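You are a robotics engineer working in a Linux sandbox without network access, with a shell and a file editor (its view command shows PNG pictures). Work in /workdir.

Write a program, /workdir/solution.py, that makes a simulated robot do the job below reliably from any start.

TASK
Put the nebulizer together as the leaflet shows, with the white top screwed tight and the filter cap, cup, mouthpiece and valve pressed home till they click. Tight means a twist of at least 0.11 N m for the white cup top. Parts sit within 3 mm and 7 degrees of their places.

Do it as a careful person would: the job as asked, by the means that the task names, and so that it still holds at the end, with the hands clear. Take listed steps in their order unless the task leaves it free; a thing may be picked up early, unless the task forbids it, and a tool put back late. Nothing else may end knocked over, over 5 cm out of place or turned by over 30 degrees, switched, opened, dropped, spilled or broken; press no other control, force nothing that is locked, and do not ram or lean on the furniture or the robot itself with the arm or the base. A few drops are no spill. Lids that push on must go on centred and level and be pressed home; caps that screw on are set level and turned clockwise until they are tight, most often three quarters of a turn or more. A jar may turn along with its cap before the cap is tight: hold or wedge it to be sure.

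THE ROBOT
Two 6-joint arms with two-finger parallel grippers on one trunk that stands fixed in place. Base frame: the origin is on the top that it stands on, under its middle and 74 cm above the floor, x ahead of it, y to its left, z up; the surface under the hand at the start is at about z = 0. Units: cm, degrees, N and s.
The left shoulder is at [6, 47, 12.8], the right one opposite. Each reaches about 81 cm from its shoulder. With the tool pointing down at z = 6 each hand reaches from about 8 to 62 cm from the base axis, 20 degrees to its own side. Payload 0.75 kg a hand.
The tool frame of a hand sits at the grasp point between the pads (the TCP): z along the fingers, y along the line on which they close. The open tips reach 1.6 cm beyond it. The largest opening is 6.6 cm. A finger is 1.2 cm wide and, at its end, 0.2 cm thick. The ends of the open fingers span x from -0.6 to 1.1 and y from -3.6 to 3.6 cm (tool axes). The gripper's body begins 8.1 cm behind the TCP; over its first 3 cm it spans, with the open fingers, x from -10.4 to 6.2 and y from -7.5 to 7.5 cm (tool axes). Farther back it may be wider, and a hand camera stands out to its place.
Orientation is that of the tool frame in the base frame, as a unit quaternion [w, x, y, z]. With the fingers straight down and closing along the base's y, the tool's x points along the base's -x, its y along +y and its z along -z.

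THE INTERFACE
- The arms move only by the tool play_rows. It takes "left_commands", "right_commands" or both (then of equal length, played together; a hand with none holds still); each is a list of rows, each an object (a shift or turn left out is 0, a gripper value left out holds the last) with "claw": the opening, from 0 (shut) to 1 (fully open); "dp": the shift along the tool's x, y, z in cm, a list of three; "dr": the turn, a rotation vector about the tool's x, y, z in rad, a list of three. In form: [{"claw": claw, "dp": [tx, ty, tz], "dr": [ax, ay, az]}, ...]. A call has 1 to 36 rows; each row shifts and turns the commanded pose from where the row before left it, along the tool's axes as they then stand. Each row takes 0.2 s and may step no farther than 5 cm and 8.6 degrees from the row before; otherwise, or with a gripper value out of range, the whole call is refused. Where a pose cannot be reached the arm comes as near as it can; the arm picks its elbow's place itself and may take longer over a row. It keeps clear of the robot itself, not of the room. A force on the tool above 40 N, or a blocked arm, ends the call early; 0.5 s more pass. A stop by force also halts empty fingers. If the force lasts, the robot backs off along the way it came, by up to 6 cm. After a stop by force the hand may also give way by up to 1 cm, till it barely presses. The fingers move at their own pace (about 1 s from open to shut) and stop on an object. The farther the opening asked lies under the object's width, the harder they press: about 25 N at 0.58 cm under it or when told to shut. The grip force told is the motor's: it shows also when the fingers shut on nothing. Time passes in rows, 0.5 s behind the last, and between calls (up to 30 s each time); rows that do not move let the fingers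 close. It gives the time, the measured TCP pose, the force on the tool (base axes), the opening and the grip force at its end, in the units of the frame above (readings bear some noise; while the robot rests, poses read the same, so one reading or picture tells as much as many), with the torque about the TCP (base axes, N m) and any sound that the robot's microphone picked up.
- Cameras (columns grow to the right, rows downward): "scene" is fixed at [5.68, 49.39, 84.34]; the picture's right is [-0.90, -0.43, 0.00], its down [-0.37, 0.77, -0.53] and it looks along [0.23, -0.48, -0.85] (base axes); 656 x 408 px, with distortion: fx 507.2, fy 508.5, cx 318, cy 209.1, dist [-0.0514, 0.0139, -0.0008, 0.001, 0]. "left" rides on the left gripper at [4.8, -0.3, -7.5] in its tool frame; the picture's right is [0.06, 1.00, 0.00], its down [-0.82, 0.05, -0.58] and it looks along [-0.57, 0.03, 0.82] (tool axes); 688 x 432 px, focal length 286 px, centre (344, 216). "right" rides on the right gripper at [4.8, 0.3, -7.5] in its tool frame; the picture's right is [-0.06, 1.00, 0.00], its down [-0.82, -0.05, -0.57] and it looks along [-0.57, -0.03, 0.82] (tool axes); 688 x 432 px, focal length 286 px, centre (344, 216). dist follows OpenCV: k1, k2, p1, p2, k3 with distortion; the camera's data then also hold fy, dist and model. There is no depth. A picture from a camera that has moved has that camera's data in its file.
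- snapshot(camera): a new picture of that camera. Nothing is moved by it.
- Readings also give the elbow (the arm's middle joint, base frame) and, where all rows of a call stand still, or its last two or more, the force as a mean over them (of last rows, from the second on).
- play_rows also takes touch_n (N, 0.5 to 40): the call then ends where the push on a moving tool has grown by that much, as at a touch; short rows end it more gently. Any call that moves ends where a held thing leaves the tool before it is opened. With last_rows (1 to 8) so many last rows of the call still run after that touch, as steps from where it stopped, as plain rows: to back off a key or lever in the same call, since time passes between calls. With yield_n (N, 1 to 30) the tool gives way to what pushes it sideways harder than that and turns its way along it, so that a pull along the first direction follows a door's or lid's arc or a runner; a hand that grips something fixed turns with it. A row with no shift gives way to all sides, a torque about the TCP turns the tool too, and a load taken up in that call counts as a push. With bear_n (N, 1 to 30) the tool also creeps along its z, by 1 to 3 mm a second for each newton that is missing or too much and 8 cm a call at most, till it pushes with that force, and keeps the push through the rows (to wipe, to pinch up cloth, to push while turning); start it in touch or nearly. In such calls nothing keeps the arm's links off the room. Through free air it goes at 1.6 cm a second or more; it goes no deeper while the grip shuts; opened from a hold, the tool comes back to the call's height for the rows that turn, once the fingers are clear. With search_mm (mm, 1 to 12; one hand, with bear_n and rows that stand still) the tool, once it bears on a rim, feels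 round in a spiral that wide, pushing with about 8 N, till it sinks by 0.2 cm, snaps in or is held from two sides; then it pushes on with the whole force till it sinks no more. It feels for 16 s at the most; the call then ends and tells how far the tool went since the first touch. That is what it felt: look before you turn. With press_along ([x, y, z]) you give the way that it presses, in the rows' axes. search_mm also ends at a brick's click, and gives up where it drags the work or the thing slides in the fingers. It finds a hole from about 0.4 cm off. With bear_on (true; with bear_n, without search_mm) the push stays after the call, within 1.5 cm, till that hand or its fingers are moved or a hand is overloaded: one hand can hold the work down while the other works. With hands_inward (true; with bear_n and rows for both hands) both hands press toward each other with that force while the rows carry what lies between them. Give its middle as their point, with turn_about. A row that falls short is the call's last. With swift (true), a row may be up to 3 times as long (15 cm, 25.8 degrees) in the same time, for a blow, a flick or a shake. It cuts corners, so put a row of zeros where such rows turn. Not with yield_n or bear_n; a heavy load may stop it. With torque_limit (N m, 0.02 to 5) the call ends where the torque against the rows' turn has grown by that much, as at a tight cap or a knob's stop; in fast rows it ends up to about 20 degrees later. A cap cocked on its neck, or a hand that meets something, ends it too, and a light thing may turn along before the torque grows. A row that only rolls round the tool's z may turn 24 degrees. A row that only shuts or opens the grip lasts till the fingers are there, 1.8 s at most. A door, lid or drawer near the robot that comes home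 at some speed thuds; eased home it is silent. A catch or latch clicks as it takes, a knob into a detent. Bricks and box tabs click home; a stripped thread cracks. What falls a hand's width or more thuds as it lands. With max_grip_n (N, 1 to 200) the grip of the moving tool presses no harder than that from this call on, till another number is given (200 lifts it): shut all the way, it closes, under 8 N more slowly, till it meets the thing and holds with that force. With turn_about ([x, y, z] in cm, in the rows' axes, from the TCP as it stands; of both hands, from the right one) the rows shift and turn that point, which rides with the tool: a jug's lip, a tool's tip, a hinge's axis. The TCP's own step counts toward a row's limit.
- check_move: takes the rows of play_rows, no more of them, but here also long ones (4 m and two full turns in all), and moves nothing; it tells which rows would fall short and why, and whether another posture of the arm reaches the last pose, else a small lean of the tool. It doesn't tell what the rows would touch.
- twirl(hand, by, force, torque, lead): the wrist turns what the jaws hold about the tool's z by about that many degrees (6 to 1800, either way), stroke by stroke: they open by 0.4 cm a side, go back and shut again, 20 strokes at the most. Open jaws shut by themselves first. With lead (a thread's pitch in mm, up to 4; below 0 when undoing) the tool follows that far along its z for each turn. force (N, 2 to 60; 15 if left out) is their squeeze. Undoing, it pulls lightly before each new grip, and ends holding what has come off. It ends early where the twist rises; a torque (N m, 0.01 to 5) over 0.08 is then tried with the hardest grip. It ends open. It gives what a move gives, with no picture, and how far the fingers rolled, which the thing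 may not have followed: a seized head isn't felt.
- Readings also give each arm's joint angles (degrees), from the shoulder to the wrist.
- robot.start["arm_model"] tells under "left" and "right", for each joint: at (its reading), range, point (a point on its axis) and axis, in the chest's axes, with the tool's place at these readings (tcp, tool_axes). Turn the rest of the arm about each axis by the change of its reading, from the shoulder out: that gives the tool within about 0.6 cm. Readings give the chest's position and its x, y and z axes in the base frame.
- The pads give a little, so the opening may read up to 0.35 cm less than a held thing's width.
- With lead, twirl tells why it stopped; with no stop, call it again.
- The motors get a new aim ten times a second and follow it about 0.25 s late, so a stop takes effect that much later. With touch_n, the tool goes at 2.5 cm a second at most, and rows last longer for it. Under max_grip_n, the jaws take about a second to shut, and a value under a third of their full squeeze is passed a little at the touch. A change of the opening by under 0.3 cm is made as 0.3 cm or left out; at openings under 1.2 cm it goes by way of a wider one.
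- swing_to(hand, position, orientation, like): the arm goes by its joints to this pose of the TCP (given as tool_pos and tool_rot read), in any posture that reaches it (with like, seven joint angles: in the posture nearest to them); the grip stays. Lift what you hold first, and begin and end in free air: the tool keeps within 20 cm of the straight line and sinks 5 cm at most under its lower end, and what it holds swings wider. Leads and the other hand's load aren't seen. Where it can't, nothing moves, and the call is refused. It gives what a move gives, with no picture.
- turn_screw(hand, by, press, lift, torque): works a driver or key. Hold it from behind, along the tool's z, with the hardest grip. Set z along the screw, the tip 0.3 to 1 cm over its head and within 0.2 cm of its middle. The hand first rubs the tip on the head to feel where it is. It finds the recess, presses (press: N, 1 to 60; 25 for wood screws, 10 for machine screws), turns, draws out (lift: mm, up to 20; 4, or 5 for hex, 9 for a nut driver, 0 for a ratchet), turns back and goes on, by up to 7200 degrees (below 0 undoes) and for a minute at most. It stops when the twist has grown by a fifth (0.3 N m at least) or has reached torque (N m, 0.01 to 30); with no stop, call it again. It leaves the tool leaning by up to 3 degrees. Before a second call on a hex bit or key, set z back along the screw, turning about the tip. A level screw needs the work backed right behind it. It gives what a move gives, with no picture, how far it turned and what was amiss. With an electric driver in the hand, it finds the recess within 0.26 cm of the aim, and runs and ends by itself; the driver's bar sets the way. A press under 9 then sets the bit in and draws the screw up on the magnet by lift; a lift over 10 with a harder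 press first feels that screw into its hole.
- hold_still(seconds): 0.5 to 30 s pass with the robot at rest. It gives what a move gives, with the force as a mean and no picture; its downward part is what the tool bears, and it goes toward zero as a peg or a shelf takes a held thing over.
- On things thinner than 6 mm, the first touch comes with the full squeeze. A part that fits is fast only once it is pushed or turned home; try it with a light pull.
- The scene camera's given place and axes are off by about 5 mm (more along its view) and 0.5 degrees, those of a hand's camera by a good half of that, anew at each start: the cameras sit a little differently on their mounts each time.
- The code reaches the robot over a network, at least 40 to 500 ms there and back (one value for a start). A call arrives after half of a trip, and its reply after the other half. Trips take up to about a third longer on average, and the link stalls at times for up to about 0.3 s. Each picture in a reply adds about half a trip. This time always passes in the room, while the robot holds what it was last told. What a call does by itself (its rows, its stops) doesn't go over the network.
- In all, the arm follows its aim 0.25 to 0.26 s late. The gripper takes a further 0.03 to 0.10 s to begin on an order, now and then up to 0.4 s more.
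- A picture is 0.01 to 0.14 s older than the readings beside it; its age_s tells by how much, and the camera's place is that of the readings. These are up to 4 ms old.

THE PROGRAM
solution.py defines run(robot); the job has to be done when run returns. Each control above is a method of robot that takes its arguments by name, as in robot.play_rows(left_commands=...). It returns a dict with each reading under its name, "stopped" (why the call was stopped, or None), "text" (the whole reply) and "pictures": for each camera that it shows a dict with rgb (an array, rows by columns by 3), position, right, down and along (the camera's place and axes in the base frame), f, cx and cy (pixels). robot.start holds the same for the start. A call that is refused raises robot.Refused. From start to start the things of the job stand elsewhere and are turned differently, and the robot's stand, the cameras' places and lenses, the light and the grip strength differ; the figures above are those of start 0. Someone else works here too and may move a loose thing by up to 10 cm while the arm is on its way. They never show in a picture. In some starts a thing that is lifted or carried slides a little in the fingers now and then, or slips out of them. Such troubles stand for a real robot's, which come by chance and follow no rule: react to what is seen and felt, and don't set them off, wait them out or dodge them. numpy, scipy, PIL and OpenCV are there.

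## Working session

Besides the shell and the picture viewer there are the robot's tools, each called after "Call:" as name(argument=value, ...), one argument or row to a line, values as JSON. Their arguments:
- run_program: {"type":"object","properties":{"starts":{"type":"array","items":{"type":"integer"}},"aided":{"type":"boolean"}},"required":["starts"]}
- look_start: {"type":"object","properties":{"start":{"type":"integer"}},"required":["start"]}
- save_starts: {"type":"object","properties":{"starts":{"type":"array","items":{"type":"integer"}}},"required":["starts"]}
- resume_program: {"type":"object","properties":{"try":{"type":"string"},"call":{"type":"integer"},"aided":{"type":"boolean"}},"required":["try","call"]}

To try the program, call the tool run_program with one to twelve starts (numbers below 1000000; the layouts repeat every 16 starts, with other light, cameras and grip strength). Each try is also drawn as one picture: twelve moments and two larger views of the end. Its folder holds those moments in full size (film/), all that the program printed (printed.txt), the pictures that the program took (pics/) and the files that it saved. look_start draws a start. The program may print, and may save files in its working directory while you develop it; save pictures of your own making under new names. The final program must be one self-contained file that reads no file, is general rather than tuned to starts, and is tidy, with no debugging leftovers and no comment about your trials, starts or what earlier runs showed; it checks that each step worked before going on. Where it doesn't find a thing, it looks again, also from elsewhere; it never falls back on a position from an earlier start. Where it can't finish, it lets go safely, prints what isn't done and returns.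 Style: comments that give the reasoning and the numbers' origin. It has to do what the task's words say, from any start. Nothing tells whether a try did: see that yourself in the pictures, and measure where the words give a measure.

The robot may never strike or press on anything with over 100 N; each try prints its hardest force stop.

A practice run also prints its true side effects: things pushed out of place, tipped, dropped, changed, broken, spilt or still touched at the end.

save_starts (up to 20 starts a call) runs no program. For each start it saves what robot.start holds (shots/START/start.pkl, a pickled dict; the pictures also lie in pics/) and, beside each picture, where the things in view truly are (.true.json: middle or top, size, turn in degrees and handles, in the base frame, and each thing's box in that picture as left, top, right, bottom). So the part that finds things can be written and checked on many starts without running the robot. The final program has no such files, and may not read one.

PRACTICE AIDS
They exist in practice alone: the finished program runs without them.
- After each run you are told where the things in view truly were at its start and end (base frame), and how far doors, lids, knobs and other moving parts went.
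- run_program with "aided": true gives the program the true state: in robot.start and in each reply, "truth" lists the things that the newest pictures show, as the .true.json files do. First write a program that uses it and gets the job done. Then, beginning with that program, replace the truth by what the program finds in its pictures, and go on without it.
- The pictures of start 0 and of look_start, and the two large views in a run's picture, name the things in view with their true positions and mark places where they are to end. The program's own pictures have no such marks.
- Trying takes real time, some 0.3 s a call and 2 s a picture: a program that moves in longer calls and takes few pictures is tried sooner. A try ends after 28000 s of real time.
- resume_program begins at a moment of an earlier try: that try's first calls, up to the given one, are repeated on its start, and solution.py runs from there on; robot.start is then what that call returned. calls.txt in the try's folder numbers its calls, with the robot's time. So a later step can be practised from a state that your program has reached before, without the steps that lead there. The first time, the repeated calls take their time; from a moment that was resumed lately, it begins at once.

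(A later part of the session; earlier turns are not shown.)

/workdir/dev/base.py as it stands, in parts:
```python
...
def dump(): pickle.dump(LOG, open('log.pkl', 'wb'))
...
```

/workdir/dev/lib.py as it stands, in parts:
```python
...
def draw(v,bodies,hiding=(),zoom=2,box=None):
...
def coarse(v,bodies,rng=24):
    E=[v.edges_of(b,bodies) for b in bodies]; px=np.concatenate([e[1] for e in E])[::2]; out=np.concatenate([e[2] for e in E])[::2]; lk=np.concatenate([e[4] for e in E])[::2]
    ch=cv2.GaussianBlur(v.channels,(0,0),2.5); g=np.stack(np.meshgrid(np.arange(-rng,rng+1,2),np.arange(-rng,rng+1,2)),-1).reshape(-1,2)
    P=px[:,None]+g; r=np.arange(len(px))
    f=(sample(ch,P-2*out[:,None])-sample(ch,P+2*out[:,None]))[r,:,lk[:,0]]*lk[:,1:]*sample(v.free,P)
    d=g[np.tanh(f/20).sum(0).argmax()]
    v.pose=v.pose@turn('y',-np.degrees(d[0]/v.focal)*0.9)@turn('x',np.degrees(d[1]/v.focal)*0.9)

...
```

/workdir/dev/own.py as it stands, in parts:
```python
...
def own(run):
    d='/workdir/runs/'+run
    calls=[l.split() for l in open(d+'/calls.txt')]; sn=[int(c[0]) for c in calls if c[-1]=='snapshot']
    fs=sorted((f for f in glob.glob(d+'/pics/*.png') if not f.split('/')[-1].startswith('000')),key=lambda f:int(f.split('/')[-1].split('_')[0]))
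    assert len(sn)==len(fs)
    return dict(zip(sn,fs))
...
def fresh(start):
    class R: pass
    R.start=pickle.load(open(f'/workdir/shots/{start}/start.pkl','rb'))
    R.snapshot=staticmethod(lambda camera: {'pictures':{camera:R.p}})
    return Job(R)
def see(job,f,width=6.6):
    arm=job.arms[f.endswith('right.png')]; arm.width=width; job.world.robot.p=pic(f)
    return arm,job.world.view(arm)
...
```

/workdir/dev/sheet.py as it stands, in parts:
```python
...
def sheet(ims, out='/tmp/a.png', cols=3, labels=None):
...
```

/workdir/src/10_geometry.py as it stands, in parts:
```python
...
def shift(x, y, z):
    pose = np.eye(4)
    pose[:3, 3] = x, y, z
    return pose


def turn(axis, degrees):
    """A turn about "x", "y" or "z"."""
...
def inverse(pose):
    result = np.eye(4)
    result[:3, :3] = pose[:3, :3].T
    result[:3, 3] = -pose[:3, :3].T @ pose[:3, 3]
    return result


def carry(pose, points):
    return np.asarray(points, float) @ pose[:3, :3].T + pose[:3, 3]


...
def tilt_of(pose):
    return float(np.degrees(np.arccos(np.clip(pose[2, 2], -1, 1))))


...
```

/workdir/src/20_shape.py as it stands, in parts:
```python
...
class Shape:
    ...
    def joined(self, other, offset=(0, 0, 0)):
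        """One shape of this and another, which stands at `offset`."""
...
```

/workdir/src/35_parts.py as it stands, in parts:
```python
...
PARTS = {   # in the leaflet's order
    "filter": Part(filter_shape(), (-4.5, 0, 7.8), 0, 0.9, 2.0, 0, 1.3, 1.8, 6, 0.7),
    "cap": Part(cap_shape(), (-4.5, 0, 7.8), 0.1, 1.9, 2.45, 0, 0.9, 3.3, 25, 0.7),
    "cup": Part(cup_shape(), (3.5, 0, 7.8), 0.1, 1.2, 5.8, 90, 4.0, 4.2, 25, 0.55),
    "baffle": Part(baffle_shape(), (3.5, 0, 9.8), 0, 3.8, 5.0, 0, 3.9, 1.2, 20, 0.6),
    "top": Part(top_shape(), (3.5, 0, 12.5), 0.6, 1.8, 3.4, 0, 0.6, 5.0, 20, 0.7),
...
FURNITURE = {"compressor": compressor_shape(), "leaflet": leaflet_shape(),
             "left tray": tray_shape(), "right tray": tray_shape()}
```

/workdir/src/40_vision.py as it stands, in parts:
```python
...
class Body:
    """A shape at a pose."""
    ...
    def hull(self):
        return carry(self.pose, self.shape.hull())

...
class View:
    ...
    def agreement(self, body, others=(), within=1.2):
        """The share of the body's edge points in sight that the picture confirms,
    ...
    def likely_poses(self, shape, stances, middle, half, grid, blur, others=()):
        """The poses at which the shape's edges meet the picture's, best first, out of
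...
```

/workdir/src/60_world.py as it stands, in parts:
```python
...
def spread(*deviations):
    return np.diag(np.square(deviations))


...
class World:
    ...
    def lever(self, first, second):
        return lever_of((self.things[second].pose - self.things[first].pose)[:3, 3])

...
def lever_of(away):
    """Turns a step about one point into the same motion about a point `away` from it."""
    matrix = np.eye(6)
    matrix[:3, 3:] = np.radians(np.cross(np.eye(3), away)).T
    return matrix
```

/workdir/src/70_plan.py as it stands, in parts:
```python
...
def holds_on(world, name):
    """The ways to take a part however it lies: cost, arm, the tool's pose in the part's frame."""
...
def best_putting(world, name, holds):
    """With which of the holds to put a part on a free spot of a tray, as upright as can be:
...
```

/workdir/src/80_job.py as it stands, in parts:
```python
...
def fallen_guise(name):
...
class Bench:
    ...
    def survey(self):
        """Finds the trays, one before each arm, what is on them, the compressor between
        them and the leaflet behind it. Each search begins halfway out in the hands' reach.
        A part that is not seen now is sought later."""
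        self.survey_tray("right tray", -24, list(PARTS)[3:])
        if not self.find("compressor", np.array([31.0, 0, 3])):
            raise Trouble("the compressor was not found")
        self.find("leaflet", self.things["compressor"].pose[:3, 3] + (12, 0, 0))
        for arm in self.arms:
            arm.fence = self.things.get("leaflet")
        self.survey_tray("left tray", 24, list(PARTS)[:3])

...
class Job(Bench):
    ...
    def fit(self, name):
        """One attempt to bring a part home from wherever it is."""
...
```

Call:
run_program(
  starts=[220,221,222,223,224,225,226,227,228,229,230,231],
)

```text
start 220: the program ran to its end; ended at 904 s after 550 calls; force stops 0; side effects: none; picture: runs/034_start220/film.png
truly, at the start (base frame, cm): nebulizer compressor middle [35.0, -1.2, 4.6], turned 30.0 degrees; air filter middle [30.0, 27.8, 1.4], turned -114.0 degrees; green baffle middle [28.8, -18.9, 2.9], turned -89.0 degrees; blue filter cap middle [27.2, 21.4, 1.6], turned -114.0 degrees; nebulizer cup middle [35.0, 21.8, 3.3], turned -114.0 degrees; white cup top middle [36.3, -19.1, 2.1], turned -89.0 degrees; clear mouthpiece middle [35.5, -26.8, 2.7], turned -89.0 degrees; orange valve middle [28.2, -26.4, 1.3], turned -89.0 degrees; gray peg tray middle [32.9, -22.8, 1.0], turned -89.0 degrees; small gray tray middle [31.8, 23.2, 0.6], turned -114.0 degrees; nebulizer leaflet middle [60.2, 5.1, 13.3], turned -89.0 degrees
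truly, at the end (base frame, cm): nebulizer compressor middle [34.6, -0.3, 4.6], turned 34.0 degrees; green baffle middle [37.5, 1.7, 12.3], turned -42.0 degrees; blue filter cap middle [30.9, -2.8, 9.0], turned -160.0 degrees; nebulizer cup middle [37.5, 1.7, 10.7], turned -147.0 degrees; white cup top middle [37.5, 1.7, 14.2], turned -98.0 degrees; clear mouthpiece middle [38.3, 0.5, 16.2], turned 35.0 degrees; orange valve middle [37.5, 1.7, 18.6], turned -34.0 degrees; blue pajama top middle [33.7, 51.9, 3.0], its own corners (two of the hem, then the upper outer ends) [[36.2, 52.9, 1.2], [33.9, 53.7, 0.1], [27.5, 60.5, 0.1], [36.7, 42.0, 1.6]], the middle of its top edge [28.7, 49.9, 0.2], 22% lying open; small gray tray middle [31.8, 23.2, 0.6], turned -114.0 degrees; gray peg tray middle [32.8, -22.9, 1.0], turned -89.0 degrees
The nebulizer is put together.

start 221: the program ran to its end; ended at 818 s after 493 calls; force stops 0; side effects: none; picture: runs/034_start221/film.png
truly, at the start (base frame, cm): nebulizer compressor middle [37.0, 2.5, 4.6], turned 168.0 degrees; air filter middle [31.4, 32.5, 1.4], turned -102.0 degrees; green baffle middle [28.9, -17.4, 2.9], turned -77.0 degrees; blue filter cap middle [30.0, 25.7, 1.6], turned -102.0 degrees; nebulizer cup middle [37.5, 27.6, 3.3], turned -102.0 degrees; white cup top middle [36.3, -16.1, 2.1], turned -77.0 degrees; clear mouthpiece middle [37.2, -23.8, 2.7], turned -77.0 degrees; orange valve middle [29.9, -24.9, 1.3], turned -77.0 degrees; gray peg tray middle [33.7, -20.4, 1.0], turned -77.0 degrees; small gray tray middle [34.1, 28.3, 0.6], turned -102.0 degrees; nebulizer leaflet middle [60.9, 0.6, 13.3], turned -93.0 degrees
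truly, at the end (base frame, cm): nebulizer compressor middle [36.4, 3.0, 4.6], turned 165.0 degrees; green baffle middle [33.0, 4.0, 12.3], turned -35.0 degrees; blue filter cap middle [40.7, 1.9, 9.0], turned -159.0 degrees; white cup top middle [33.0, 3.9, 14.2], turned -32.0 degrees; clear mouthpiece middle [33.4, 5.3, 16.1], turned 164.0 degrees; orange valve middle [33.0, 3.9, 18.6], turned -14.0 degrees; blue pajama top middle [33.7, 56.9, 3.0], its own corners (two of the hem, then the upper outer ends) [[36.2, 57.9, 1.2], [33.9, 58.7, 0.1], [27.5, 65.5, 0.1], [36.7, 47.0, 1.6]], the middle of its top edge [28.6, 54.9, 0.2], 22% lying open; small gray tray middle [34.1, 28.4, 0.6], turned -102.0 degrees; gray peg tray middle [33.7, -20.5, 1.0], turned -77.0 degrees
The nebulizer is put together.

start 222: the program ran to its end; ended at 787 s after 506 calls; force stops 0; side effects: none; picture: runs/034_start222/film.png
truly, at the start (base frame, cm): nebulizer compressor middle [38.9, 7.0, 4.6], turned 148.0 degrees; air filter middle [27.6, 33.0, 1.4], turned -95.0 degrees; green baffle middle [28.3, -14.1, 2.9], turned -85.0 degrees; blue filter cap middle [27.0, 26.0, 1.6], turned -95.0 degrees; nebulizer cup middle [34.3, 28.9, 3.3], turned -95.0 degrees; white cup top middle [35.8, -13.8, 2.1], turned -85.0 degrees; clear mouthpiece middle [35.5, -21.5, 2.7], turned -85.0 degrees; orange valve middle [28.2, -21.6, 1.3], turned -85.0 degrees; gray peg tray middle [32.6, -17.8, 1.0], turned -85.0 degrees; small gray tray middle [30.8, 29.2, 0.6], turned -95.0 degrees; nebulizer leaflet middle [60.9, 12.8, 13.3], turned -89.0 degrees
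truly, at the end (base frame, cm): nebulizer compressor middle [37.7, 7.6, 4.6], turned 147.0 degrees; blue filter cap middle [41.5, 5.2, 9.0], turned -151.0 degrees; white cup top middle [34.8, 9.5, 14.2], turned -31.0 degrees; clear mouthpiece middle [35.6, 10.7, 16.1], turned 143.0 degrees; orange valve middle [34.8, 9.5, 18.6], turned -8.0 degrees; blue pajama top middle [33.7, 61.9, 3.0], its own corners (two of the hem, then the upper outer ends) [[36.2, 62.9, 1.2], [33.9, 63.7, 0.1], [27.5, 70.5, 0.1], [36.7, 52.0, 1.6]], the middle of its top edge [28.6, 59.9, 0.2], 22% lying open; small gray tray middle [30.8, 29.2, 0.6], turned -95.0 degrees; gray peg tray middle [32.5, -17.9, 1.0], turned -86.0 degrees
The nebulizer is put together.

start 223: the program ran to its end; ended at 748 s after 494 calls; force stops 0; side effects: none; picture: runs/034_start223/film.png
truly, at the start (base frame, cm): nebulizer compressor middle [40.0, -6.4, 4.6], turned -104.0 degrees; air filter middle [29.2, 21.2, 1.4], turned -78.0 degrees; green baffle middle [32.7, -27.7, 2.9], turned -111.0 degrees; blue filter cap middle [30.6, 14.3, 1.6], turned -78.0 degrees; nebulizer cup middle [36.7, 19.1, 3.3], turned -78.0 degrees; white cup top middle [39.6, -30.7, 2.1], turned -111.0 degrees; clear mouthpiece middle [35.9, -37.5, 2.7], turned -111.0 degrees; orange valve middle [29.3, -34.4, 1.3], turned -111.0 degrees; blue pajama top middle [33.7, 46.9, 3.0], its own corners (two of the hem, then the upper outer ends) [[36.2, 47.9, 1.2], [33.9, 48.7, 0.1], [27.5, 55.5, 0.1], [36.7, 37.0, 1.6]], the middle of its top edge [28.7, 44.9, 0.2], 22% lying open; gray peg tray middle [35.0, -32.8, 1.0], turned -111.0 degrees; nebulizer leaflet middle [61.2, -8.2, 13.3], turned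 -86.0 degrees; small gray tray middle [33.3, 18.4, 0.6], turned -78.0 degrees
truly, at the end (base frame, cm): nebulizer compressor middle [39.5, -6.6, 4.6], turned -107.0 degrees; green baffle middle [38.4, -10.0, 12.3], turned -41.0 degrees; blue filter cap middle [40.8, -2.3, 9.0], turned -130.0 degrees; nebulizer cup middle [38.5, -10.0, 10.7], turned -19.0 degrees; white cup top middle [38.5, -10.0, 14.2], turned -69.0 degrees; clear mouthpiece middle [37.1, -9.6, 16.2], turned -106.0 degrees; orange valve middle [38.4, -10.0, 18.6], turned -39.0 degrees; blue pajama top middle [33.7, 46.9, 3.0], its own corners (two of the hem, then the upper outer ends) [[36.2, 47.9, 1.2], [33.9, 48.7, 0.1], [27.5, 55.5, 0.1], [36.7, 37.0, 1.6]], the middle of its top edge [28.7, 44.9, 0.2], 22% lying open; gray peg tray middle [34.9, -32.9, 1.0], turned -112.0 degrees; small gray tray middle [33.3, 18.4, 0.6], turned -79.0 degrees
The nebulizer is put together.

start 224: the program ran to its end; ended at 856 s after 415 calls; force stops 0; side effects: none; picture: runs/034_start224/film.png
truly, at the start (base frame, cm): nebulizer compressor middle [30.8, 6.6, 4.6], turned -15.0 degrees; air filter middle [29.4, 35.2, 1.4], turned -66.0 degrees; green baffle middle [28.4, -11.4, 2.9], turned -86.0 degrees; blue filter cap middle [32.2, 28.8, 1.6], turned -66.0 degrees; nebulizer cup middle [37.2, 34.8, 3.3], turned -66.0 degrees; white cup top middle [35.9, -11.2, 2.1], turned -86.0 degrees; clear mouthpiece middle [35.5, -18.9, 2.7], turned -86.0 degrees; orange valve middle [28.2, -19.0, 1.3], turned -86.0 degrees; gray peg tray middle [32.7, -15.1, 1.0], turned -86.0 degrees; small gray tray middle [34.0, 33.4, 0.6], turned -66.0 degrees; nebulizer leaflet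 middle [60.1, 11.2, 13.3], turned -82.0 degrees
truly, at the end (base frame, cm): nebulizer compressor middle [30.6, 7.5, 4.6], turned -12.0 degrees; green baffle middle [34.1, 6.8, 12.3], turned -72.0 degrees; blue filter cap middle [26.2, 8.4, 9.0], turned -127.0 degrees; white cup top middle [34.1, 6.8, 14.2], turned -20.0 degrees; clear mouthpiece middle [23.3, -24.0, 1.8], turned -112.0 degrees; orange valve middle [27.0, -18.6, 1.3], turned -87.0 degrees; blue pajama top middle [33.7, 61.9, 3.0], its own corners (two of the hem, then the upper outer ends) [[36.2, 62.9, 1.2], [33.9, 63.7, 0.1], [27.5, 70.5, 0.1], [36.7, 52.0, 1.6]], the middle of its top edge [28.6, 59.9, 0.2], 22% lying open; small gray tray middle [34.0, 33.4, 0.6], turned -66.0 degrees; gray peg tray middle [32.7, -15.4, 1.0], turned -87.0 degrees
Stopped, because no hand can get near enough to stand the mouthpiece on a tray. Not fitted: mouthpiece, valve.

start 225: the program ran to its end; ended at 915 s after 553 calls; force stops 0; side effects: none; picture: runs/034_start225/film.png
truly, at the start (base frame, cm): nebulizer compressor middle [32.7, 7.8, 4.6], turned 77.0 degrees; air filter middle [28.2, 34.0, 1.4], turned -93.0 degrees; green baffle middle [33.4, -13.4, 2.9], turned -98.0 degrees; blue filter cap middle [27.9, 27.0, 1.6], turned -93.0 degrees; nebulizer cup middle [35.0, 30.1, 3.3], turned -93.0 degrees; white cup top middle [40.7, -14.8, 2.1], turned -98.0 degrees; clear mouthpiece middle [38.7, -22.3, 2.7], turned -98.0 degrees; orange valve middle [31.6, -20.7, 1.3], turned -98.0 degrees; gray peg tray middle [36.7, -18.0, 1.0], turned -98.0 degrees; small gray tray middle [31.5, 30.3, 0.6], turned -93.0 degrees; nebulizer leaflet middle [57.9, 17.6, 13.3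], turned -94.0 degrees
truly, at the end (base frame, cm): nebulizer compressor middle [32.5, 8.0, 4.6], turned 77.0 degrees; blue filter cap middle [31.5, 3.6, 9.0], turned -177.0 degrees; white cup top middle [33.3, 11.4, 14.2], turned -25.0 degrees; clear mouthpiece middle [34.7, 11.0, 16.2], turned 75.0 degrees; orange valve middle [33.3, 11.4, 18.6], turned -23.0 degrees; blue pajama top middle [33.7, 61.9, 3.0], its own corners (two of the hem, then the upper outer ends) [[36.2, 62.9, 1.2], [33.9, 63.7, 0.1], [27.5, 70.5, 0.1], [36.7, 52.0, 1.6]], the middle of its top edge [28.6, 59.9, 0.2], 22% lying open; small gray tray middle [31.5, 30.3, 0.6], turned -93.0 degrees; gray peg tray middle [36.6, -18.1, 1.0], turned -99.0 degrees
The nebulizer is put together.

start 226: the program ran to its end; ended at 900 s after 524 calls; force stops 0; side effects: none; picture: runs/034_start226/film.png
truly, at the start (base frame, cm): nebulizer compressor middle [36.2, -7.9, 4.6], turned 104.0 degrees; air filter middle [28.7, 18.7, 1.4], turned -96.0 degrees; green baffle middle [29.5, -26.5, 2.9], turned -91.0 degrees; blue filter cap middle [27.9, 11.7, 1.6], turned -96.0 degrees; nebulizer cup middle [35.3, 14.5, 3.3], turned -96.0 degrees; white cup top middle [37.0, -26.8, 2.1], turned -91.0 degrees; clear mouthpiece middle [36.0, -34.5, 2.7], turned -91.0 degrees; orange valve middle [28.7, -34.0, 1.3], turned -91.0 degrees; gray peg tray middle [33.5, -30.5, 1.0], turned -91.0 degrees; small gray tray middle [31.8, 14.8, 0.6], turned -96.0 degrees; nebulizer leaflet middle [60.7, -9.8, 13.3], turned -92.0 degrees
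truly, at the end (base frame, cm): nebulizer compressor middle [35.0, -7.9, 4.6], turned 106.0 degrees; green baffle middle [34.0, -4.6, 12.3], turned -103.0 degrees; blue filter cap middle [36.2, -12.3, 9.0], turned -109.0 degrees; nebulizer cup middle [34.0, -4.6, 10.7], turned -75.0 degrees; white cup top middle [34.0, -4.6, 14.2], turned -113.0 degrees; clear mouthpiece middle [35.4, -4.2, 16.1], turned 105.0 degrees; orange valve middle [34.0, -4.6, 18.6], turned -65.0 degrees; blue pajama top middle [33.7, 46.9, 3.0], its own corners (two of the hem, then the upper outer ends) [[36.2, 47.9, 1.2], [33.9, 48.7, 0.1], [27.5, 55.5, 0.1], [36.7, 37.0, 1.6]], the middle of its top edge [28.6, 44.9, 0.2], 22% lying open; gray peg tray middle [33.4, -30.5, 1.0], turned -91.0 degrees; small gray tray middle [31.8, 14.9, 0.6], turned -96.0 degrees
The nebulizer is put together.

start 227: the program ran to its end; ended at 789 s after 487 calls; force stops 0; side effects: none; picture: runs/034_start227/film.png
truly, at the start (base frame, cm): nebulizer compressor middle [34.4, 2.5, 4.6], turned -73.0 degrees; air filter middle [31.0, 30.8, 1.4], turned -107.0 degrees; green baffle middle [28.8, -14.0, 2.9], turned -90.0 degrees; blue filter cap middle [28.9, 24.1, 1.6], turned -107.0 degrees; nebulizer cup middle [36.7, 25.4, 3.3], turned -107.0 degrees; white cup top middle [36.3, -14.3, 2.1], turned -90.0 degrees; clear mouthpiece middle [35.4, -22.0, 2.7], turned -90.0 degrees; orange valve middle [28.2, -21.5, 1.3], turned -90.0 degrees; gray peg tray middle [32.8, -18.0, 1.0], turned -90.0 degrees; small gray tray middle [33.3, 26.4, 0.6], turned -107.0 degrees; nebulizer leaflet middle [58.4, 9.2, 13.3], turned -94.0 degrees
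truly, at the end (base frame, cm): nebulizer compressor middle [33.9, 1.3, 4.6], turned -79.0 degrees; green baffle middle [34.5, -2.1, 12.3], turned -98.0 degrees; blue filter cap middle [33.0, 5.7, 9.0], turned -146.0 degrees; nebulizer cup middle [34.5, -2.2, 10.7], turned -171.0 degrees; white cup top middle [34.5, -2.2, 14.2], turned -136.0 degrees; clear mouthpiece middle [33.2, -2.5, 16.2], turned -77.0 degrees; orange valve middle [34.5, -2.2, 18.6], turned -39.0 degrees; blue pajama top middle [33.7, 56.9, 3.0], its own corners (two of the hem, then the upper outer ends) [[36.2, 57.9, 1.2], [33.9, 58.7, 0.1], [27.5, 65.5, 0.1], [36.7, 47.0, 1.6]], the middle of its top edge [28.7, 54.9, 0.2], 22% lying open; small gray tray middle [33.3, 26.4, 0.6], turned -107.0 degrees; gray peg tray middle [32.8, -18.1, 1.0], turned -90.0 degrees
The nebulizer is put together.

start 228: the program ran to its end; ended at 717 s after 486 calls; force stops 0; side effects: none; picture: runs/034_start228/film.png
truly, at the start (base frame, cm): nebulizer compressor middle [22.8, 1.3, 4.6], turned 152.0 degrees; air filter middle [25.9, 31.0, 1.4], turned -124.0 degrees; green baffle middle [23.4, -19.2, 2.9], turned -77.0 degrees; blue filter cap middle [21.9, 25.3, 1.6], turned -124.0 degrees; nebulizer cup middle [29.7, 24.2, 3.3], turned -124.0 degrees; white cup top middle [30.8, -17.8, 2.1], turned -77.0 degrees; clear mouthpiece middle [31.6, -25.5, 2.7], turned -77.0 degrees; orange valve middle [24.4, -26.7, 1.3], turned -77.0 degrees; nebulizer leaflet middle [53.9, -0.5, 13.3], turned -94.0 degrees; gray peg tray middle [28.2, -22.2, 1.0], turned -77.0 degrees; small gray tray middle [26.8, 26.2, 0.6], turned -124.0 degrees
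truly, at the end (base frame, cm): nebulizer compressor middle [22.5, 1.0, 4.6], turned 153.0 degrees; blue filter cap middle [26.6, -1.0, 9.0], turned -162.0 degrees; white cup top middle [19.4, 2.6, 14.2], turned -28.0 degrees; clear mouthpiece middle [20.1, 3.9, 16.1], turned 152.0 degrees; orange valve middle [19.4, 2.6, 18.6], turned -34.0 degrees; blue pajama top middle [28.7, 56.9, 3.0], its own corners (two of the hem, then the upper outer ends) [[31.2, 57.9, 1.2], [28.9, 58.7, 0.1], [22.5, 65.5, 0.1], [31.7, 47.0, 1.6]], the middle of its top edge [23.6, 54.9, 0.2], 22% lying open; small gray tray middle [26.8, 26.2, 0.6], turned -124.0 degrees; gray peg tray middle [28.2, -22.2, 1.0], turned -77.0 degrees
The nebulizer is put together.

start 229: the program ran to its end; ended at 983 s after 557 calls; force stops 1, the hardest at 40 N; side effects: none; picture: runs/034_start229/film.png
truly, at the start (base frame, cm): nebulizer compressor middle [22.7, -2.4, 4.6], turned 50.0 degrees; air filter middle [24.3, 23.9, 1.4], turned -82.0 degrees; green baffle middle [24.6, -22.0, 2.9], turned -88.0 degrees; blue filter cap middle [25.3, 17.0, 1.6], turned -82.0 degrees; nebulizer cup middle [31.7, 21.4, 3.3], turned -82.0 degrees; white cup top middle [32.1, -22.0, 2.1], turned -88.0 degrees; clear mouthpiece middle [31.5, -29.8, 2.7], turned -88.0 degrees; orange valve middle [24.2, -29.5, 1.3], turned -88.0 degrees; gray peg tray middle [28.8, -25.9, 1.0], turned -88.0 degrees; nebulizer leaflet middle [52.1, -11.9, 13.3], turned -95.0 degrees; small gray tray middle [28.3, 21.0, 0.6], turned -82.0 degrees
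truly, at the end (base frame, cm): nebulizer compressor middle [22.7, -1.9, 4.6], turned 52.0 degrees; green baffle middle [24.9, 0.8, 12.3], turned -95.0 degrees; blue filter cap middle [19.9, -5.5, 9.0], turned -167.0 degrees; nebulizer cup middle [24.8, 0.8, 10.7], turned -129.0 degrees; white cup top middle [24.8, 0.8, 14.2], turned -132.0 degrees; clear mouthpiece middle [26.0, -0.1, 16.1], turned 52.0 degrees; orange valve middle [24.9, 0.8, 18.6], turned -53.0 degrees; blue pajama top middle [28.7, 51.9, 3.0], its own corners (two of the hem, then the upper outer ends) [[31.2, 52.9, 1.2], [28.9, 53.7, 0.1], [22.5, 60.5, 0.1], [31.7, 42.0, 1.6]], the middle of its top edge [23.6, 49.9, 0.2], 22% lying open; gray peg tray middle [28.6, -25.9, 1.0], turned -88.0 degrees; small gray tray middle [28.3, 21.0, 0.6], turned -82.0 degrees
The nebulizer is put together.

start 230: the program ran to its end; ended at 845 s after 479 calls; force stops 0; side effects: none; picture: runs/034_start230/film.png
truly, at the start (base frame, cm): nebulizer compressor middle [30.9, -5.4, 4.6], turned 162.0 degrees; air filter middle [26.8, 20.9, 1.4], turned -92.0 degrees; green baffle middle [24.2, -22.2, 2.9], turned -93.0 degrees; blue filter cap middle [26.5, 13.9, 1.6], turned -92.0 degrees; nebulizer cup middle [33.6, 17.1, 3.3], turned -92.0 degrees; white cup top middle [31.7, -22.9, 2.1], turned -93.0 degrees; clear mouthpiece middle [30.4, -30.5, 2.7], turned -93.0 degrees; orange valve middle [23.1, -29.7, 1.3], turned -93.0 degrees; blue pajama top middle [28.7, 46.9, 3.0], its own corners (two of the hem, then the upper outer ends) [[31.2, 47.9, 1.2], [28.9, 48.7, 0.1], [22.5, 55.5, 0.1], [31.7, 37.0, 1.6]], the middle of its top edge [23.6, 44.9, 0.2], 22% lying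 open; gray peg tray middle [28.0, -26.4, 1.0], turned -93.0 degrees; nebulizer leaflet middle [54.9, -10.8, 13.3], turned -89.0 degrees; small gray tray middle [30.2, 17.3, 0.6], turned -92.0 degrees
truly, at the end (base frame, cm): nebulizer compressor middle [30.3, -5.7, 4.6], turned 166.0 degrees; blue filter cap middle [34.6, -6.8, 9.0], turned -129.0 degrees; nebulizer cup middle [26.9, -4.8, 10.7], turned -107.0 degrees; white cup top middle [26.9, -4.8, 14.2], turned 1.0 degrees; clear mouthpiece middle [27.2, -3.5, 16.2], turned 165.0 degrees; orange valve middle [26.8, -4.9, 18.7], turned -47.0 degrees; blue pajama top middle [28.7, 46.9, 3.0], its own corners (two of the hem, then the upper outer ends) [[31.2, 47.9, 1.2], [28.9, 48.7, 0.1], [22.5, 55.5, 0.1], [31.7, 37.0, 1.6]], the middle of its top edge [23.6, 44.9, 0.2], 22% lying open; gray peg tray middle [27.9, -26.5, 1.0], turned -93.0 degrees; small gray tray middle [30.2, 17.3, 0.6], turned -92.0 degrees
The nebulizer is put together.

start 231: the program ran to its end; ended at 803 s after 517 calls; force stops 0; side effects: none; picture: runs/034_start231/film.png
truly, at the start (base frame, cm): nebulizer compressor middle [22.3, 2.0, 4.6], turned 179.0 degrees; air filter middle [28.3, 30.4, 1.4], turned -109.0 degrees; green baffle middle [22.4, -17.3, 2.9], turned -67.0 degrees; blue filter cap middle [26.1, 23.7, 1.6], turned -109.0 degrees; nebulizer cup middle [33.8, 24.8, 3.3], turned -109.0 degrees; white cup top middle [29.5, -14.7, 2.1], turned -67.0 degrees; clear mouthpiece middle [31.6, -22.1, 2.7], turned -67.0 degrees; orange valve middle [24.7, -24.5, 1.3], turned -67.0 degrees; gray peg tray middle [27.7, -19.4, 1.0], turned -67.0 degrees; nebulizer leaflet middle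 [56.7, -8.6, 13.3], turned -92.0 degrees; small gray tray middle [30.5, 25.9, 0.6], turned -109.0 degrees
truly, at the end (base frame, cm): nebulizer compressor middle [21.8, 2.9, 4.6], turned 172.0 degrees; blue filter cap middle [26.2, 2.3, 9.0], turned -131.0 degrees; white cup top middle [18.3, 3.4, 14.2], turned -68.0 degrees; clear mouthpiece middle [18.5, 4.8, 16.2], turned 172.0 degrees; orange valve middle [18.3, 3.3, 18.7], turned 3.0 degrees; blue pajama top middle [28.7, 56.9, 3.0], its own corners (two of the hem, then the upper outer ends) [[31.2, 57.9, 1.2], [28.9, 58.7, 0.1], [22.5, 65.5, 0.1], [31.7, 47.0, 1.6]], the middle of its top edge [23.7, 54.9, 0.2], 22% lying open; small gray tray middle [30.5, 25.9, 0.6], turned -109.0 degrees; gray peg tray middle [27.6, -19.4, 1.0], turned -67.0 degrees
The nebulizer is put together.
```

```bash
cd /workdir/dev && cat pv.py own.py; ls ../runs/034_start224 ../runs/034_start224/pics | head -20; sed -n 345,416p ../runs/034_start224/calls.txt | cut -c1-200; mkdir -p keep/034_start224 && cp -r ../runs/034_start224/pics ../runs/034_start224/calls.txt keep/034_start224/; grep -n -i "stop\|force" ../runs/034_start229/calls.txt | head
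```

```text
"""pv.py RUN from to [step] [crop] : sheet of the program's own pictures, by call number"""
from sheet import *
import json
d='../runs/'+sys.argv[1]; a,b=int(sys.argv[2]),int(sys.argv[3]); step=int(sys.argv[4]) if len(sys.argv)>4 else 1
calls=[l.split() for l in open(d+'/calls.txt')]; sn=[(int(c[0]),c[1]) for c in calls if c[-1]=='snapshot']
fs=[f for f in sorted(glob.glob(d+'/pics/*.png')) if not f.split('/')[-1].startswith('000')]
print(len(sn),len(fs))
sel=[(s,f) for s,f in zip(sn,fs) if a<=s[0]<=b][::step]
crop=len(sys.argv)>5
ims=[cv2.imread(f)[:,:,::-1] for s,f in sel]
ims=[i[50:330,184:504] if crop else cv2.resize(i,(344,216),interpolation=cv2.INTER_AREA) for i in ims]
sheet(ims,cols=5,labels=[f'{s[0]} {s[1]}s '+f.split('/')[-1][:5] for s,f in sel])
"""offline access to a final-build run's own pictures"""
from lib import *
import json
def own(run):
    d='/workdir/runs/'+run
    calls=[l.split() for l in open(d+'/calls.txt')]; sn=[int(c[0]) for c in calls if c[-1]=='snapshot']
    fs=sorted((f for f in glob.glob(d+'/pics/*.png') if not f.split('/')[-1].startswith('000')),key=lambda f:int(f.split('/')[-1].split('_')[0]))
    assert len(sn)==len(fs)
    return dict(zip(sn,fs))
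def pic(f):
    p=json.load(open(f[:-4]+'.json')); p['rgb']=cv2.imread(f)[:,:,::-1].copy(); return p
def fresh(start):
    class R: pass
    R.start=pickle.load(open(f'/workdir/shots/{start}/start.pkl','rb'))
    R.snapshot=staticmethod(lambda camera: {'pictures':{camera:R.p}})
    return Job(R)
def see(job,f,width=6.6):
    arm=job.arms[f.endswith('right.png')]; arm.width=width; job.world.robot.p=pic(f)
    return arm,job.world.view(arm)
def job_like(start,i):
    run=f'028_start{start}'; L=pickle.load(open(f'/workdir/runs/{run}/log.pkl','rb')); K=kept(run); i=max(j for j in K if j<=i)
    for j in (0,i):
        for p in L[j][2]['pictures'].values(): p['rgb']=cv2.imdecode(p['jpg'],1)
    job,_=job_at(run,i,L,K); R=job.world.robot
    R.snapshot=staticmethod(lambda camera: {'pictures':{camera:R.p}})
    for arm in job.arms: job.world.renew(job.world.slots[arm],Arm.ERRORS*0.05)
    job.fitted=list(K[i]['fitted'])
    return job
def look(job,f,width=6.6):
    arm=job.arms[f.endswith('right.png')]; arm.width=width; job.world.robot.p=pic(f)
    return arm,job.look(arm)
def crop(v,B,hiding=(),r=70,zoom=2,at=(0,-0.8,2.4)):
    c=v.project(carry(B.pose,at)); c=np.clip(c,(r,r),(688-r,432-r))
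    return draw(v,[B],hiding,zoom,(c[0]-r,c[1]-r,c[0]+r,c[1]+r))
../runs/034_start224:
calls.txt
film
film.png
pics
printed.txt
solution.py

../runs/034_start224/pics:
000_left.json
000_left.png
000_right.json
000_right.png
000_scene.json
000_scene.png
004_right.json
004_right.png
006_right.json
006_right.png
009_right.json
345 604.4 s play_rows
346 605.6 s play_rows
347 607.2 s play_rows
348 608.6 s play_rows
349 608.9 s snapshot
350 611.4 s play_rows
351 611.7 s snapshot
352 618.3 s play_rows
353 623.6 s play_rows
354 623.9 s snapshot
355 630.0 s play_rows
356 630.3 s snapshot
357 638.7 s play_rows
358 640.5 s play_rows
359 640.8 s snapshot
360 642.4 s play_rows
361 642.7 s snapshot
362 644.7 s play_rows
363 645.0 s snapshot
364 646.4 s play_rows
365 646.8 s snapshot
366 649.0 s play_rows
367 651.2 s play_rows
368 651.5 s snapshot
369 654.3 s play_rows
370 655.9 s play_rows
371 657.3 s play_rows
372 662.8 s play_rows
373 664.8 s play_rows
374 665.1 s snapshot
375 691.2 s play_rows
376 691.4 s snapshot
377 718.5 s play_rows
378 718.8 s snapshot
379 747.2 s play_rows
380 747.5 s snapshot
381 752.0 s play_rows
382 752.3 s snapshot
383 778.9 s play_rows
384 779.1 s snapshot
385 804.4 s play_rows
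386 804.8 s snapshot
387 811.0 s play_rows
388 811.2 s snapshot
389 813.3 s play_rows
390 814.6 s play_rows
391 816.3 s play_rows
392 817.5 s play_rows
393 819.3 s play_rows
394 820.5 s play_rows
395 822.2 s play_rows
396 823.5 s play_rows
397 825.2 s play_rows
398 826.4 s play_rows
399 828.1 s play_rows
400 829.3 s play_rows
401 831.1 s play_rows
402 832.3 s play_rows
403 834.0 s play_rows
404 835.2 s play_rows
405 836.9 s play_rows
406 838.2 s play_rows
407 839.9 s play_rows
408 841.1 s play_rows
409 842.8 s play_rows
410 844.0 s play_rows
411 845.8 s play_rows
412 847.0 s play_rows
413 848.7 s play_rows
414 849.9 s play_rows
415 855.9 s play_rows
```

```bash
cd /workdir/dev && python3 pv.py 034_start224 351 390
```

```text
115 115
```

View /tmp/a.png

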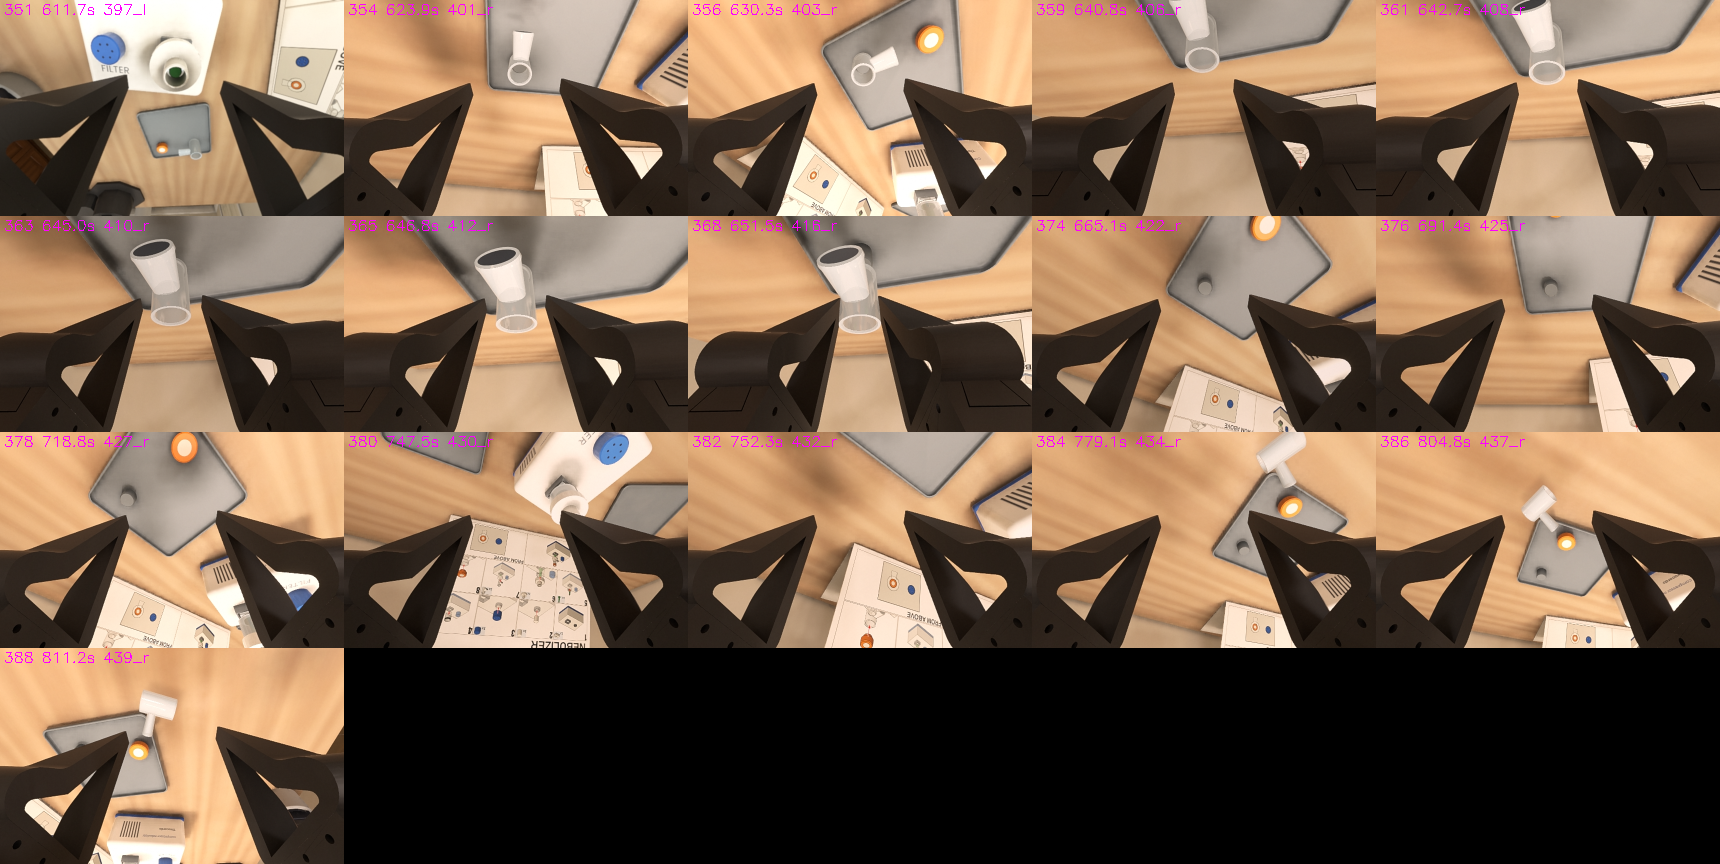

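```bash
cd /workdir/dev && ls ../shots | head -30 | tr '\n' ' '; cat > v4.py <<'EOF'
from own import *
job=fresh(0); P=own('034_start224')
def put(n,x,y,z,yaw,shape=None): job.world.put(n,Body(shape or (FURNITURE.get(n) or PARTS[n].shape),shift(x,y,z)@turn('z',yaw)),(.3,.3,.03,.1,.1,1))
s=FURNITURE['compressor']
for n in list(PARTS)[:5]: s=s.joined(PARTS[n].shape,PARTS[n].seat)
job.furniture['compressor']=s
put('compressor',30.6,7.5,0,-12,s); put('right tray',32.7,-15.4,0,-87); put('left tray',34,33.4,0,-66); put('leaflet',60.1,11.2,0,-82); put('valve',27,-18.6,.4,0)
arm,v=see(job,P[386]); coarse(v,[job.things['right tray'],job.things['valve']])
# lay the scene on the picture by the tray
t=Body(job.things['right tray'].shape,job.things['right tray'].pose)
for _ in range(3): v.fit(t,spread(.3,.3,.3,2,2,2))
v.pose=job.things['right tray'].pose@inverse(t.pose)@v.pose; print(v.agreement(job.things['right tray']))
g=fallen_guise('mouthpiece'); F=[]
for st in v.likely_poses(g.shape,g.stances,(23.3,-24,.25),3,g.grid,g.blur)[:20]:
    b=Body(g.shape,st)
    for _ in range(3): lever=lever_of(b.pose[:3,3]-b.hull().mean(0)); v.fit(b,lever@spread(*g.deviations)@lever.T)
    F.append((v.agreement(b)[0],b))
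sh,b=max(F,key=lambda f:f[0]); print(sh,b.pose,carry(b.pose,(0,-1.45,2.25)))
job.world.put('mouthpiece',b,(.1,)*6)
pickle.dump({n:x.pose for n,x in job.things.items()},open('/tmp/224.pkl','wb'))
H=[h for h in holds_on(job.world,'mouthpiece')]; print(len(H))
for c,a,g in H:
    if c<np.inf: print(round(c,2),a.side,round(180-tilt_of(b.pose@g)),g[:3,:3].round(1).tolist())
try: print(best_putting(job.world,'mouthpiece',H))
except Trouble as t: print(t)
sheet([draw(v,list(job.things.values()))],cols=1)
EOF
python3 v4.py
```

```text
0 1 10 100 101 102 103 104 105 106 107 108 109 11 110 111 112 113 114 115 116 117 118 119 12 120 121 122 123 124 (np.float64(0.96), np.int64(168))
0.9814814814814815 [[ -0.11  -0.37   0.92  20.65]
 [ -0.22  -0.9   -0.38 -24.26]
 [  0.97  -0.24   0.02   1.34]
 [  0.     0.     0.     1.  ]] [ 23.26 -23.83   1.75]
112
no hand can get near enough to stand the mouthpiece on a tray
```

View /tmp/a.png

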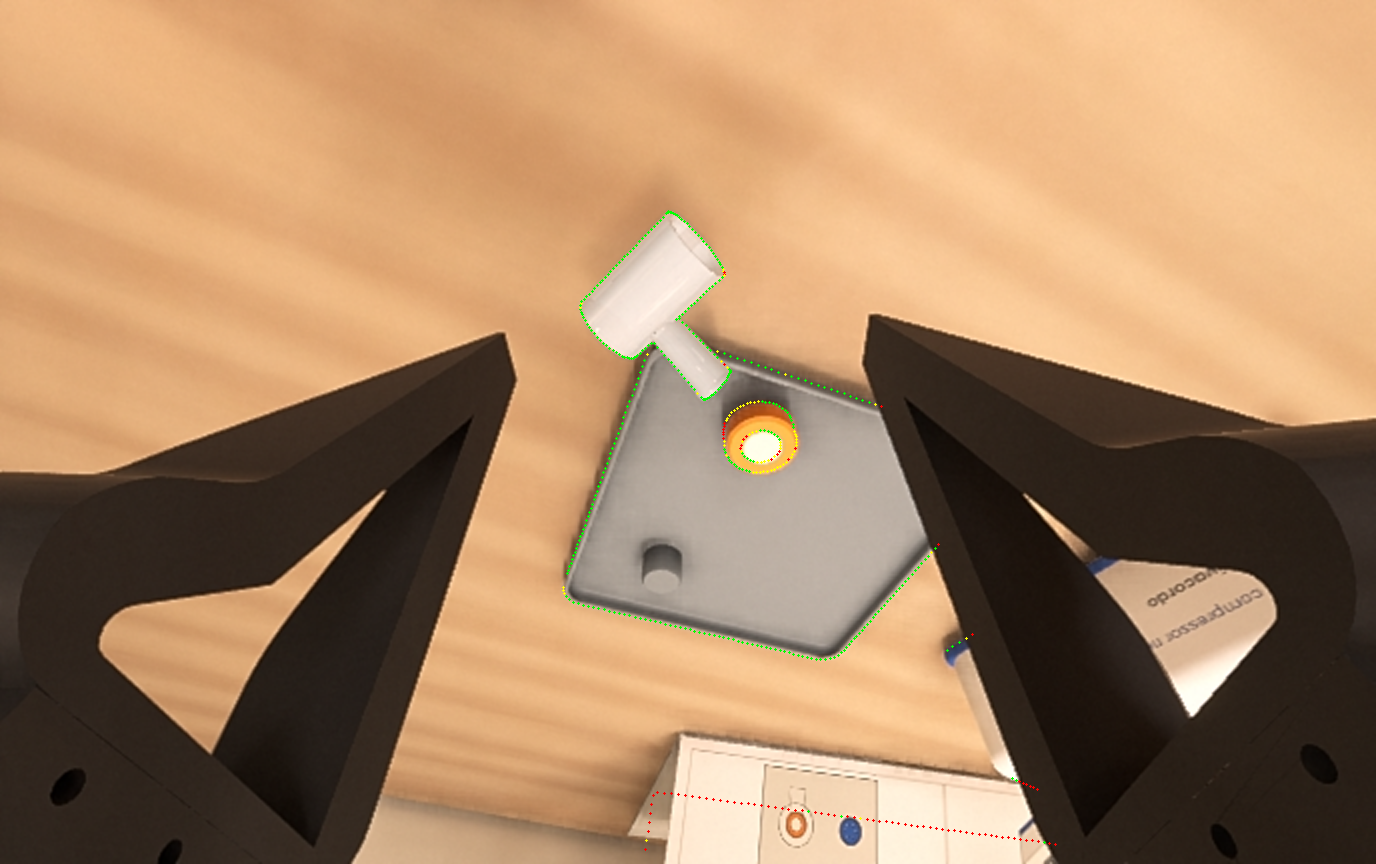

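```bash
cd /workdir/dev && cat r3.py; sed -n '/^def spout_shape/,/^def mouthpiece_shape/p;/^def tray_shape/,/^def leaflet/p' ../src/30_models.py; sed -n 1,30p ../src/30_models.py
```

```text
from lib import *
import lib
rng=np.random.default_rng(int(sys.argv[1]))
F0=lib.FINGER.copy()
def takes(job,name,width=None,shut=True,yawstep=30):
    world=job.world; body=world.things[name]; n=0
    pinch = np.array([0, 0, 4.25 if name == "mouthpiece" else max(PARTS[name].pinch, 1.1)])
    point = carry(body.pose, pinch) - 0.15 * UP; axis=body.pose[:3,2]
    for arm,yaw,pitch in product(world.arms,heading(axis)+np.arange(0,360,yawstep),np.arange(-56,49,8)):
        tool=hand_at(point,yaw,pitch)
        if not 0.25<abs(tool[:3,1]@axis)<0.97:
            c=awkwardness(world,arm,tool,width or opening(name),3,[])
            if c<np.inf and shut: c=awkwardness(world,arm,tool,PARTS[name].width,3,[name])
            n+=c<np.inf
    return n
for run in sys.argv[2:]:
    L=load(run); K=kept(run)
    for name in PARTS:
        i=min(j for j in K if K[j]['load'] and K[j]['load'][0]==name)
        job,v=job_at(run,i,L,K); g=fallen_guise(name); c=job.things['compressor'].pose[:3,3]; src=(K[i]['tool'])[:3,3]
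        while True:
            p=(c+(src-c)*rng.uniform()+rng.normal(0,5,3))*(1,1,0); st=g.stances[-1] if name in('cap','valve') else g.stances[rng.integers(len(g.stances))]
            b=Body(g.shape,shift(*p)@st)
            if job.world.clearance(b.hull())>0.1: break
        near={k:round(t.distance(b.hull()),1) for k,t in job.things.items() if t.distance(b.hull())<5}
        job.world.put(name,b,(.1,)*6)
        n=takes(job,name)
        if n==0:
            a=takes(job,name,shut=False); w=takes(job,name,PARTS[name].width+0.8)
            lib.FINGER=F0[:27]; k=takes(job,name); lib.FINGER=F0
            print(run[-2:],name,p[:2],round(tilt_of(b.pose)),near,'noshut',a,'narrow',w,'noknuckle',k,flush=True)
def tray_shape():
    shape = Shape()
    shape.rim(1.02, 1.25, GRAY, "far", core=(7.235, 7.235), spacing=0.3)
    shape.rim(0.37, 1.25, GRAY, "near", core=(7.19, 7.19), spacing=0.3)
    for low, high in ((-8.4, -8.1), (8.1, 8.4)):
        shape.box((low, -8.1, 0), (high, 8.1, 1.02))
        shape.box((-8.1, low, 0), (8.1, high, 1.02))
    return shape


def peg_shape():
    shape = Shape()
    shape.tube(0, 1.6, SOLID, 1.05)
    return shape


def leaflet_shape():
def spout_shape(look=EITHER):
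    shape = Shape()
    circle = loop(1, (0, 0), 0.15)[0][:, [0, 2, 1]]
    shape.stub(circle * (0.93, 0, 0.59) + (0, -1.2, 2.92),
               circle * (1.17, 0, 0.69) + (0, -4.22, 2.92), look, 16)
    shape.box((-0.85, -4.0, 2.72), (0.85, -1.2, 3.12))
    shape.box((-0.45, -4.0, 2.42), (0.45, -1.2, 3.42))
    return shape


def mouthpiece_shape():
# All sizes below were measured by laying these models on close pictures of the things.

# The finger on the tool's +y side, with its pad at y = 0: its outline as the hand's
# camera sees it, from the root of the pad over the tip to the back of the knuckle.
FINGER_OUTLINE = np.array([
    (-3.85, 1.01, -9.0), (-0.18, 0.03, 1.6), (0.79, 0.03, 1.6), (0.79, 0.16, 1.6),
    (1.57, 1.7, -2.0), (1.75, 2.0, -3.2), (1.75, 9.0, -3.2), (1.75, 9.0, -9.0)])
DECK = 7.81        # the compressor's top
TRAY_FLOOR = 0.38


def fingers_shape(width):
    shape = Shape()
    for side in (1, -1):
        root, far, near, outer, back = (FINGER_OUTLINE[:5] + (0, width / 2, 0)) * (1, side, 1)
        shape.line(far, (far + root) / 2, (0, -side, 0), DARK)
        shape.line(far, near, UP, DARK, spacing=0.08)
        shape.line(outer, back, (1, 0, 0), DARK)
    return shape


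def compressor_shape():
    shape = Shape()
    # The white housing on its blue base.
    shape.shoulder(DECK - 1.06, (7.42, 5.42), 1.06, BRIGHT, 0.29)
    shape.rim(0.65, 0.5, BLUE, "crease", core=(7.97, 5.98), spacing=0.47)
    shape.box((-7.42, -5.42, 0), (7.42, 5.42, DECK))
    shape.box((-8.38, -6.38, 0.75), (8.38, 6.38, DECK - 1.06))
    # The cup's square socket, bevelled inside, with the air outlet in its middle.
    x, outer, inner, top = 3.5, 1.845, 1.45, 9.08
```

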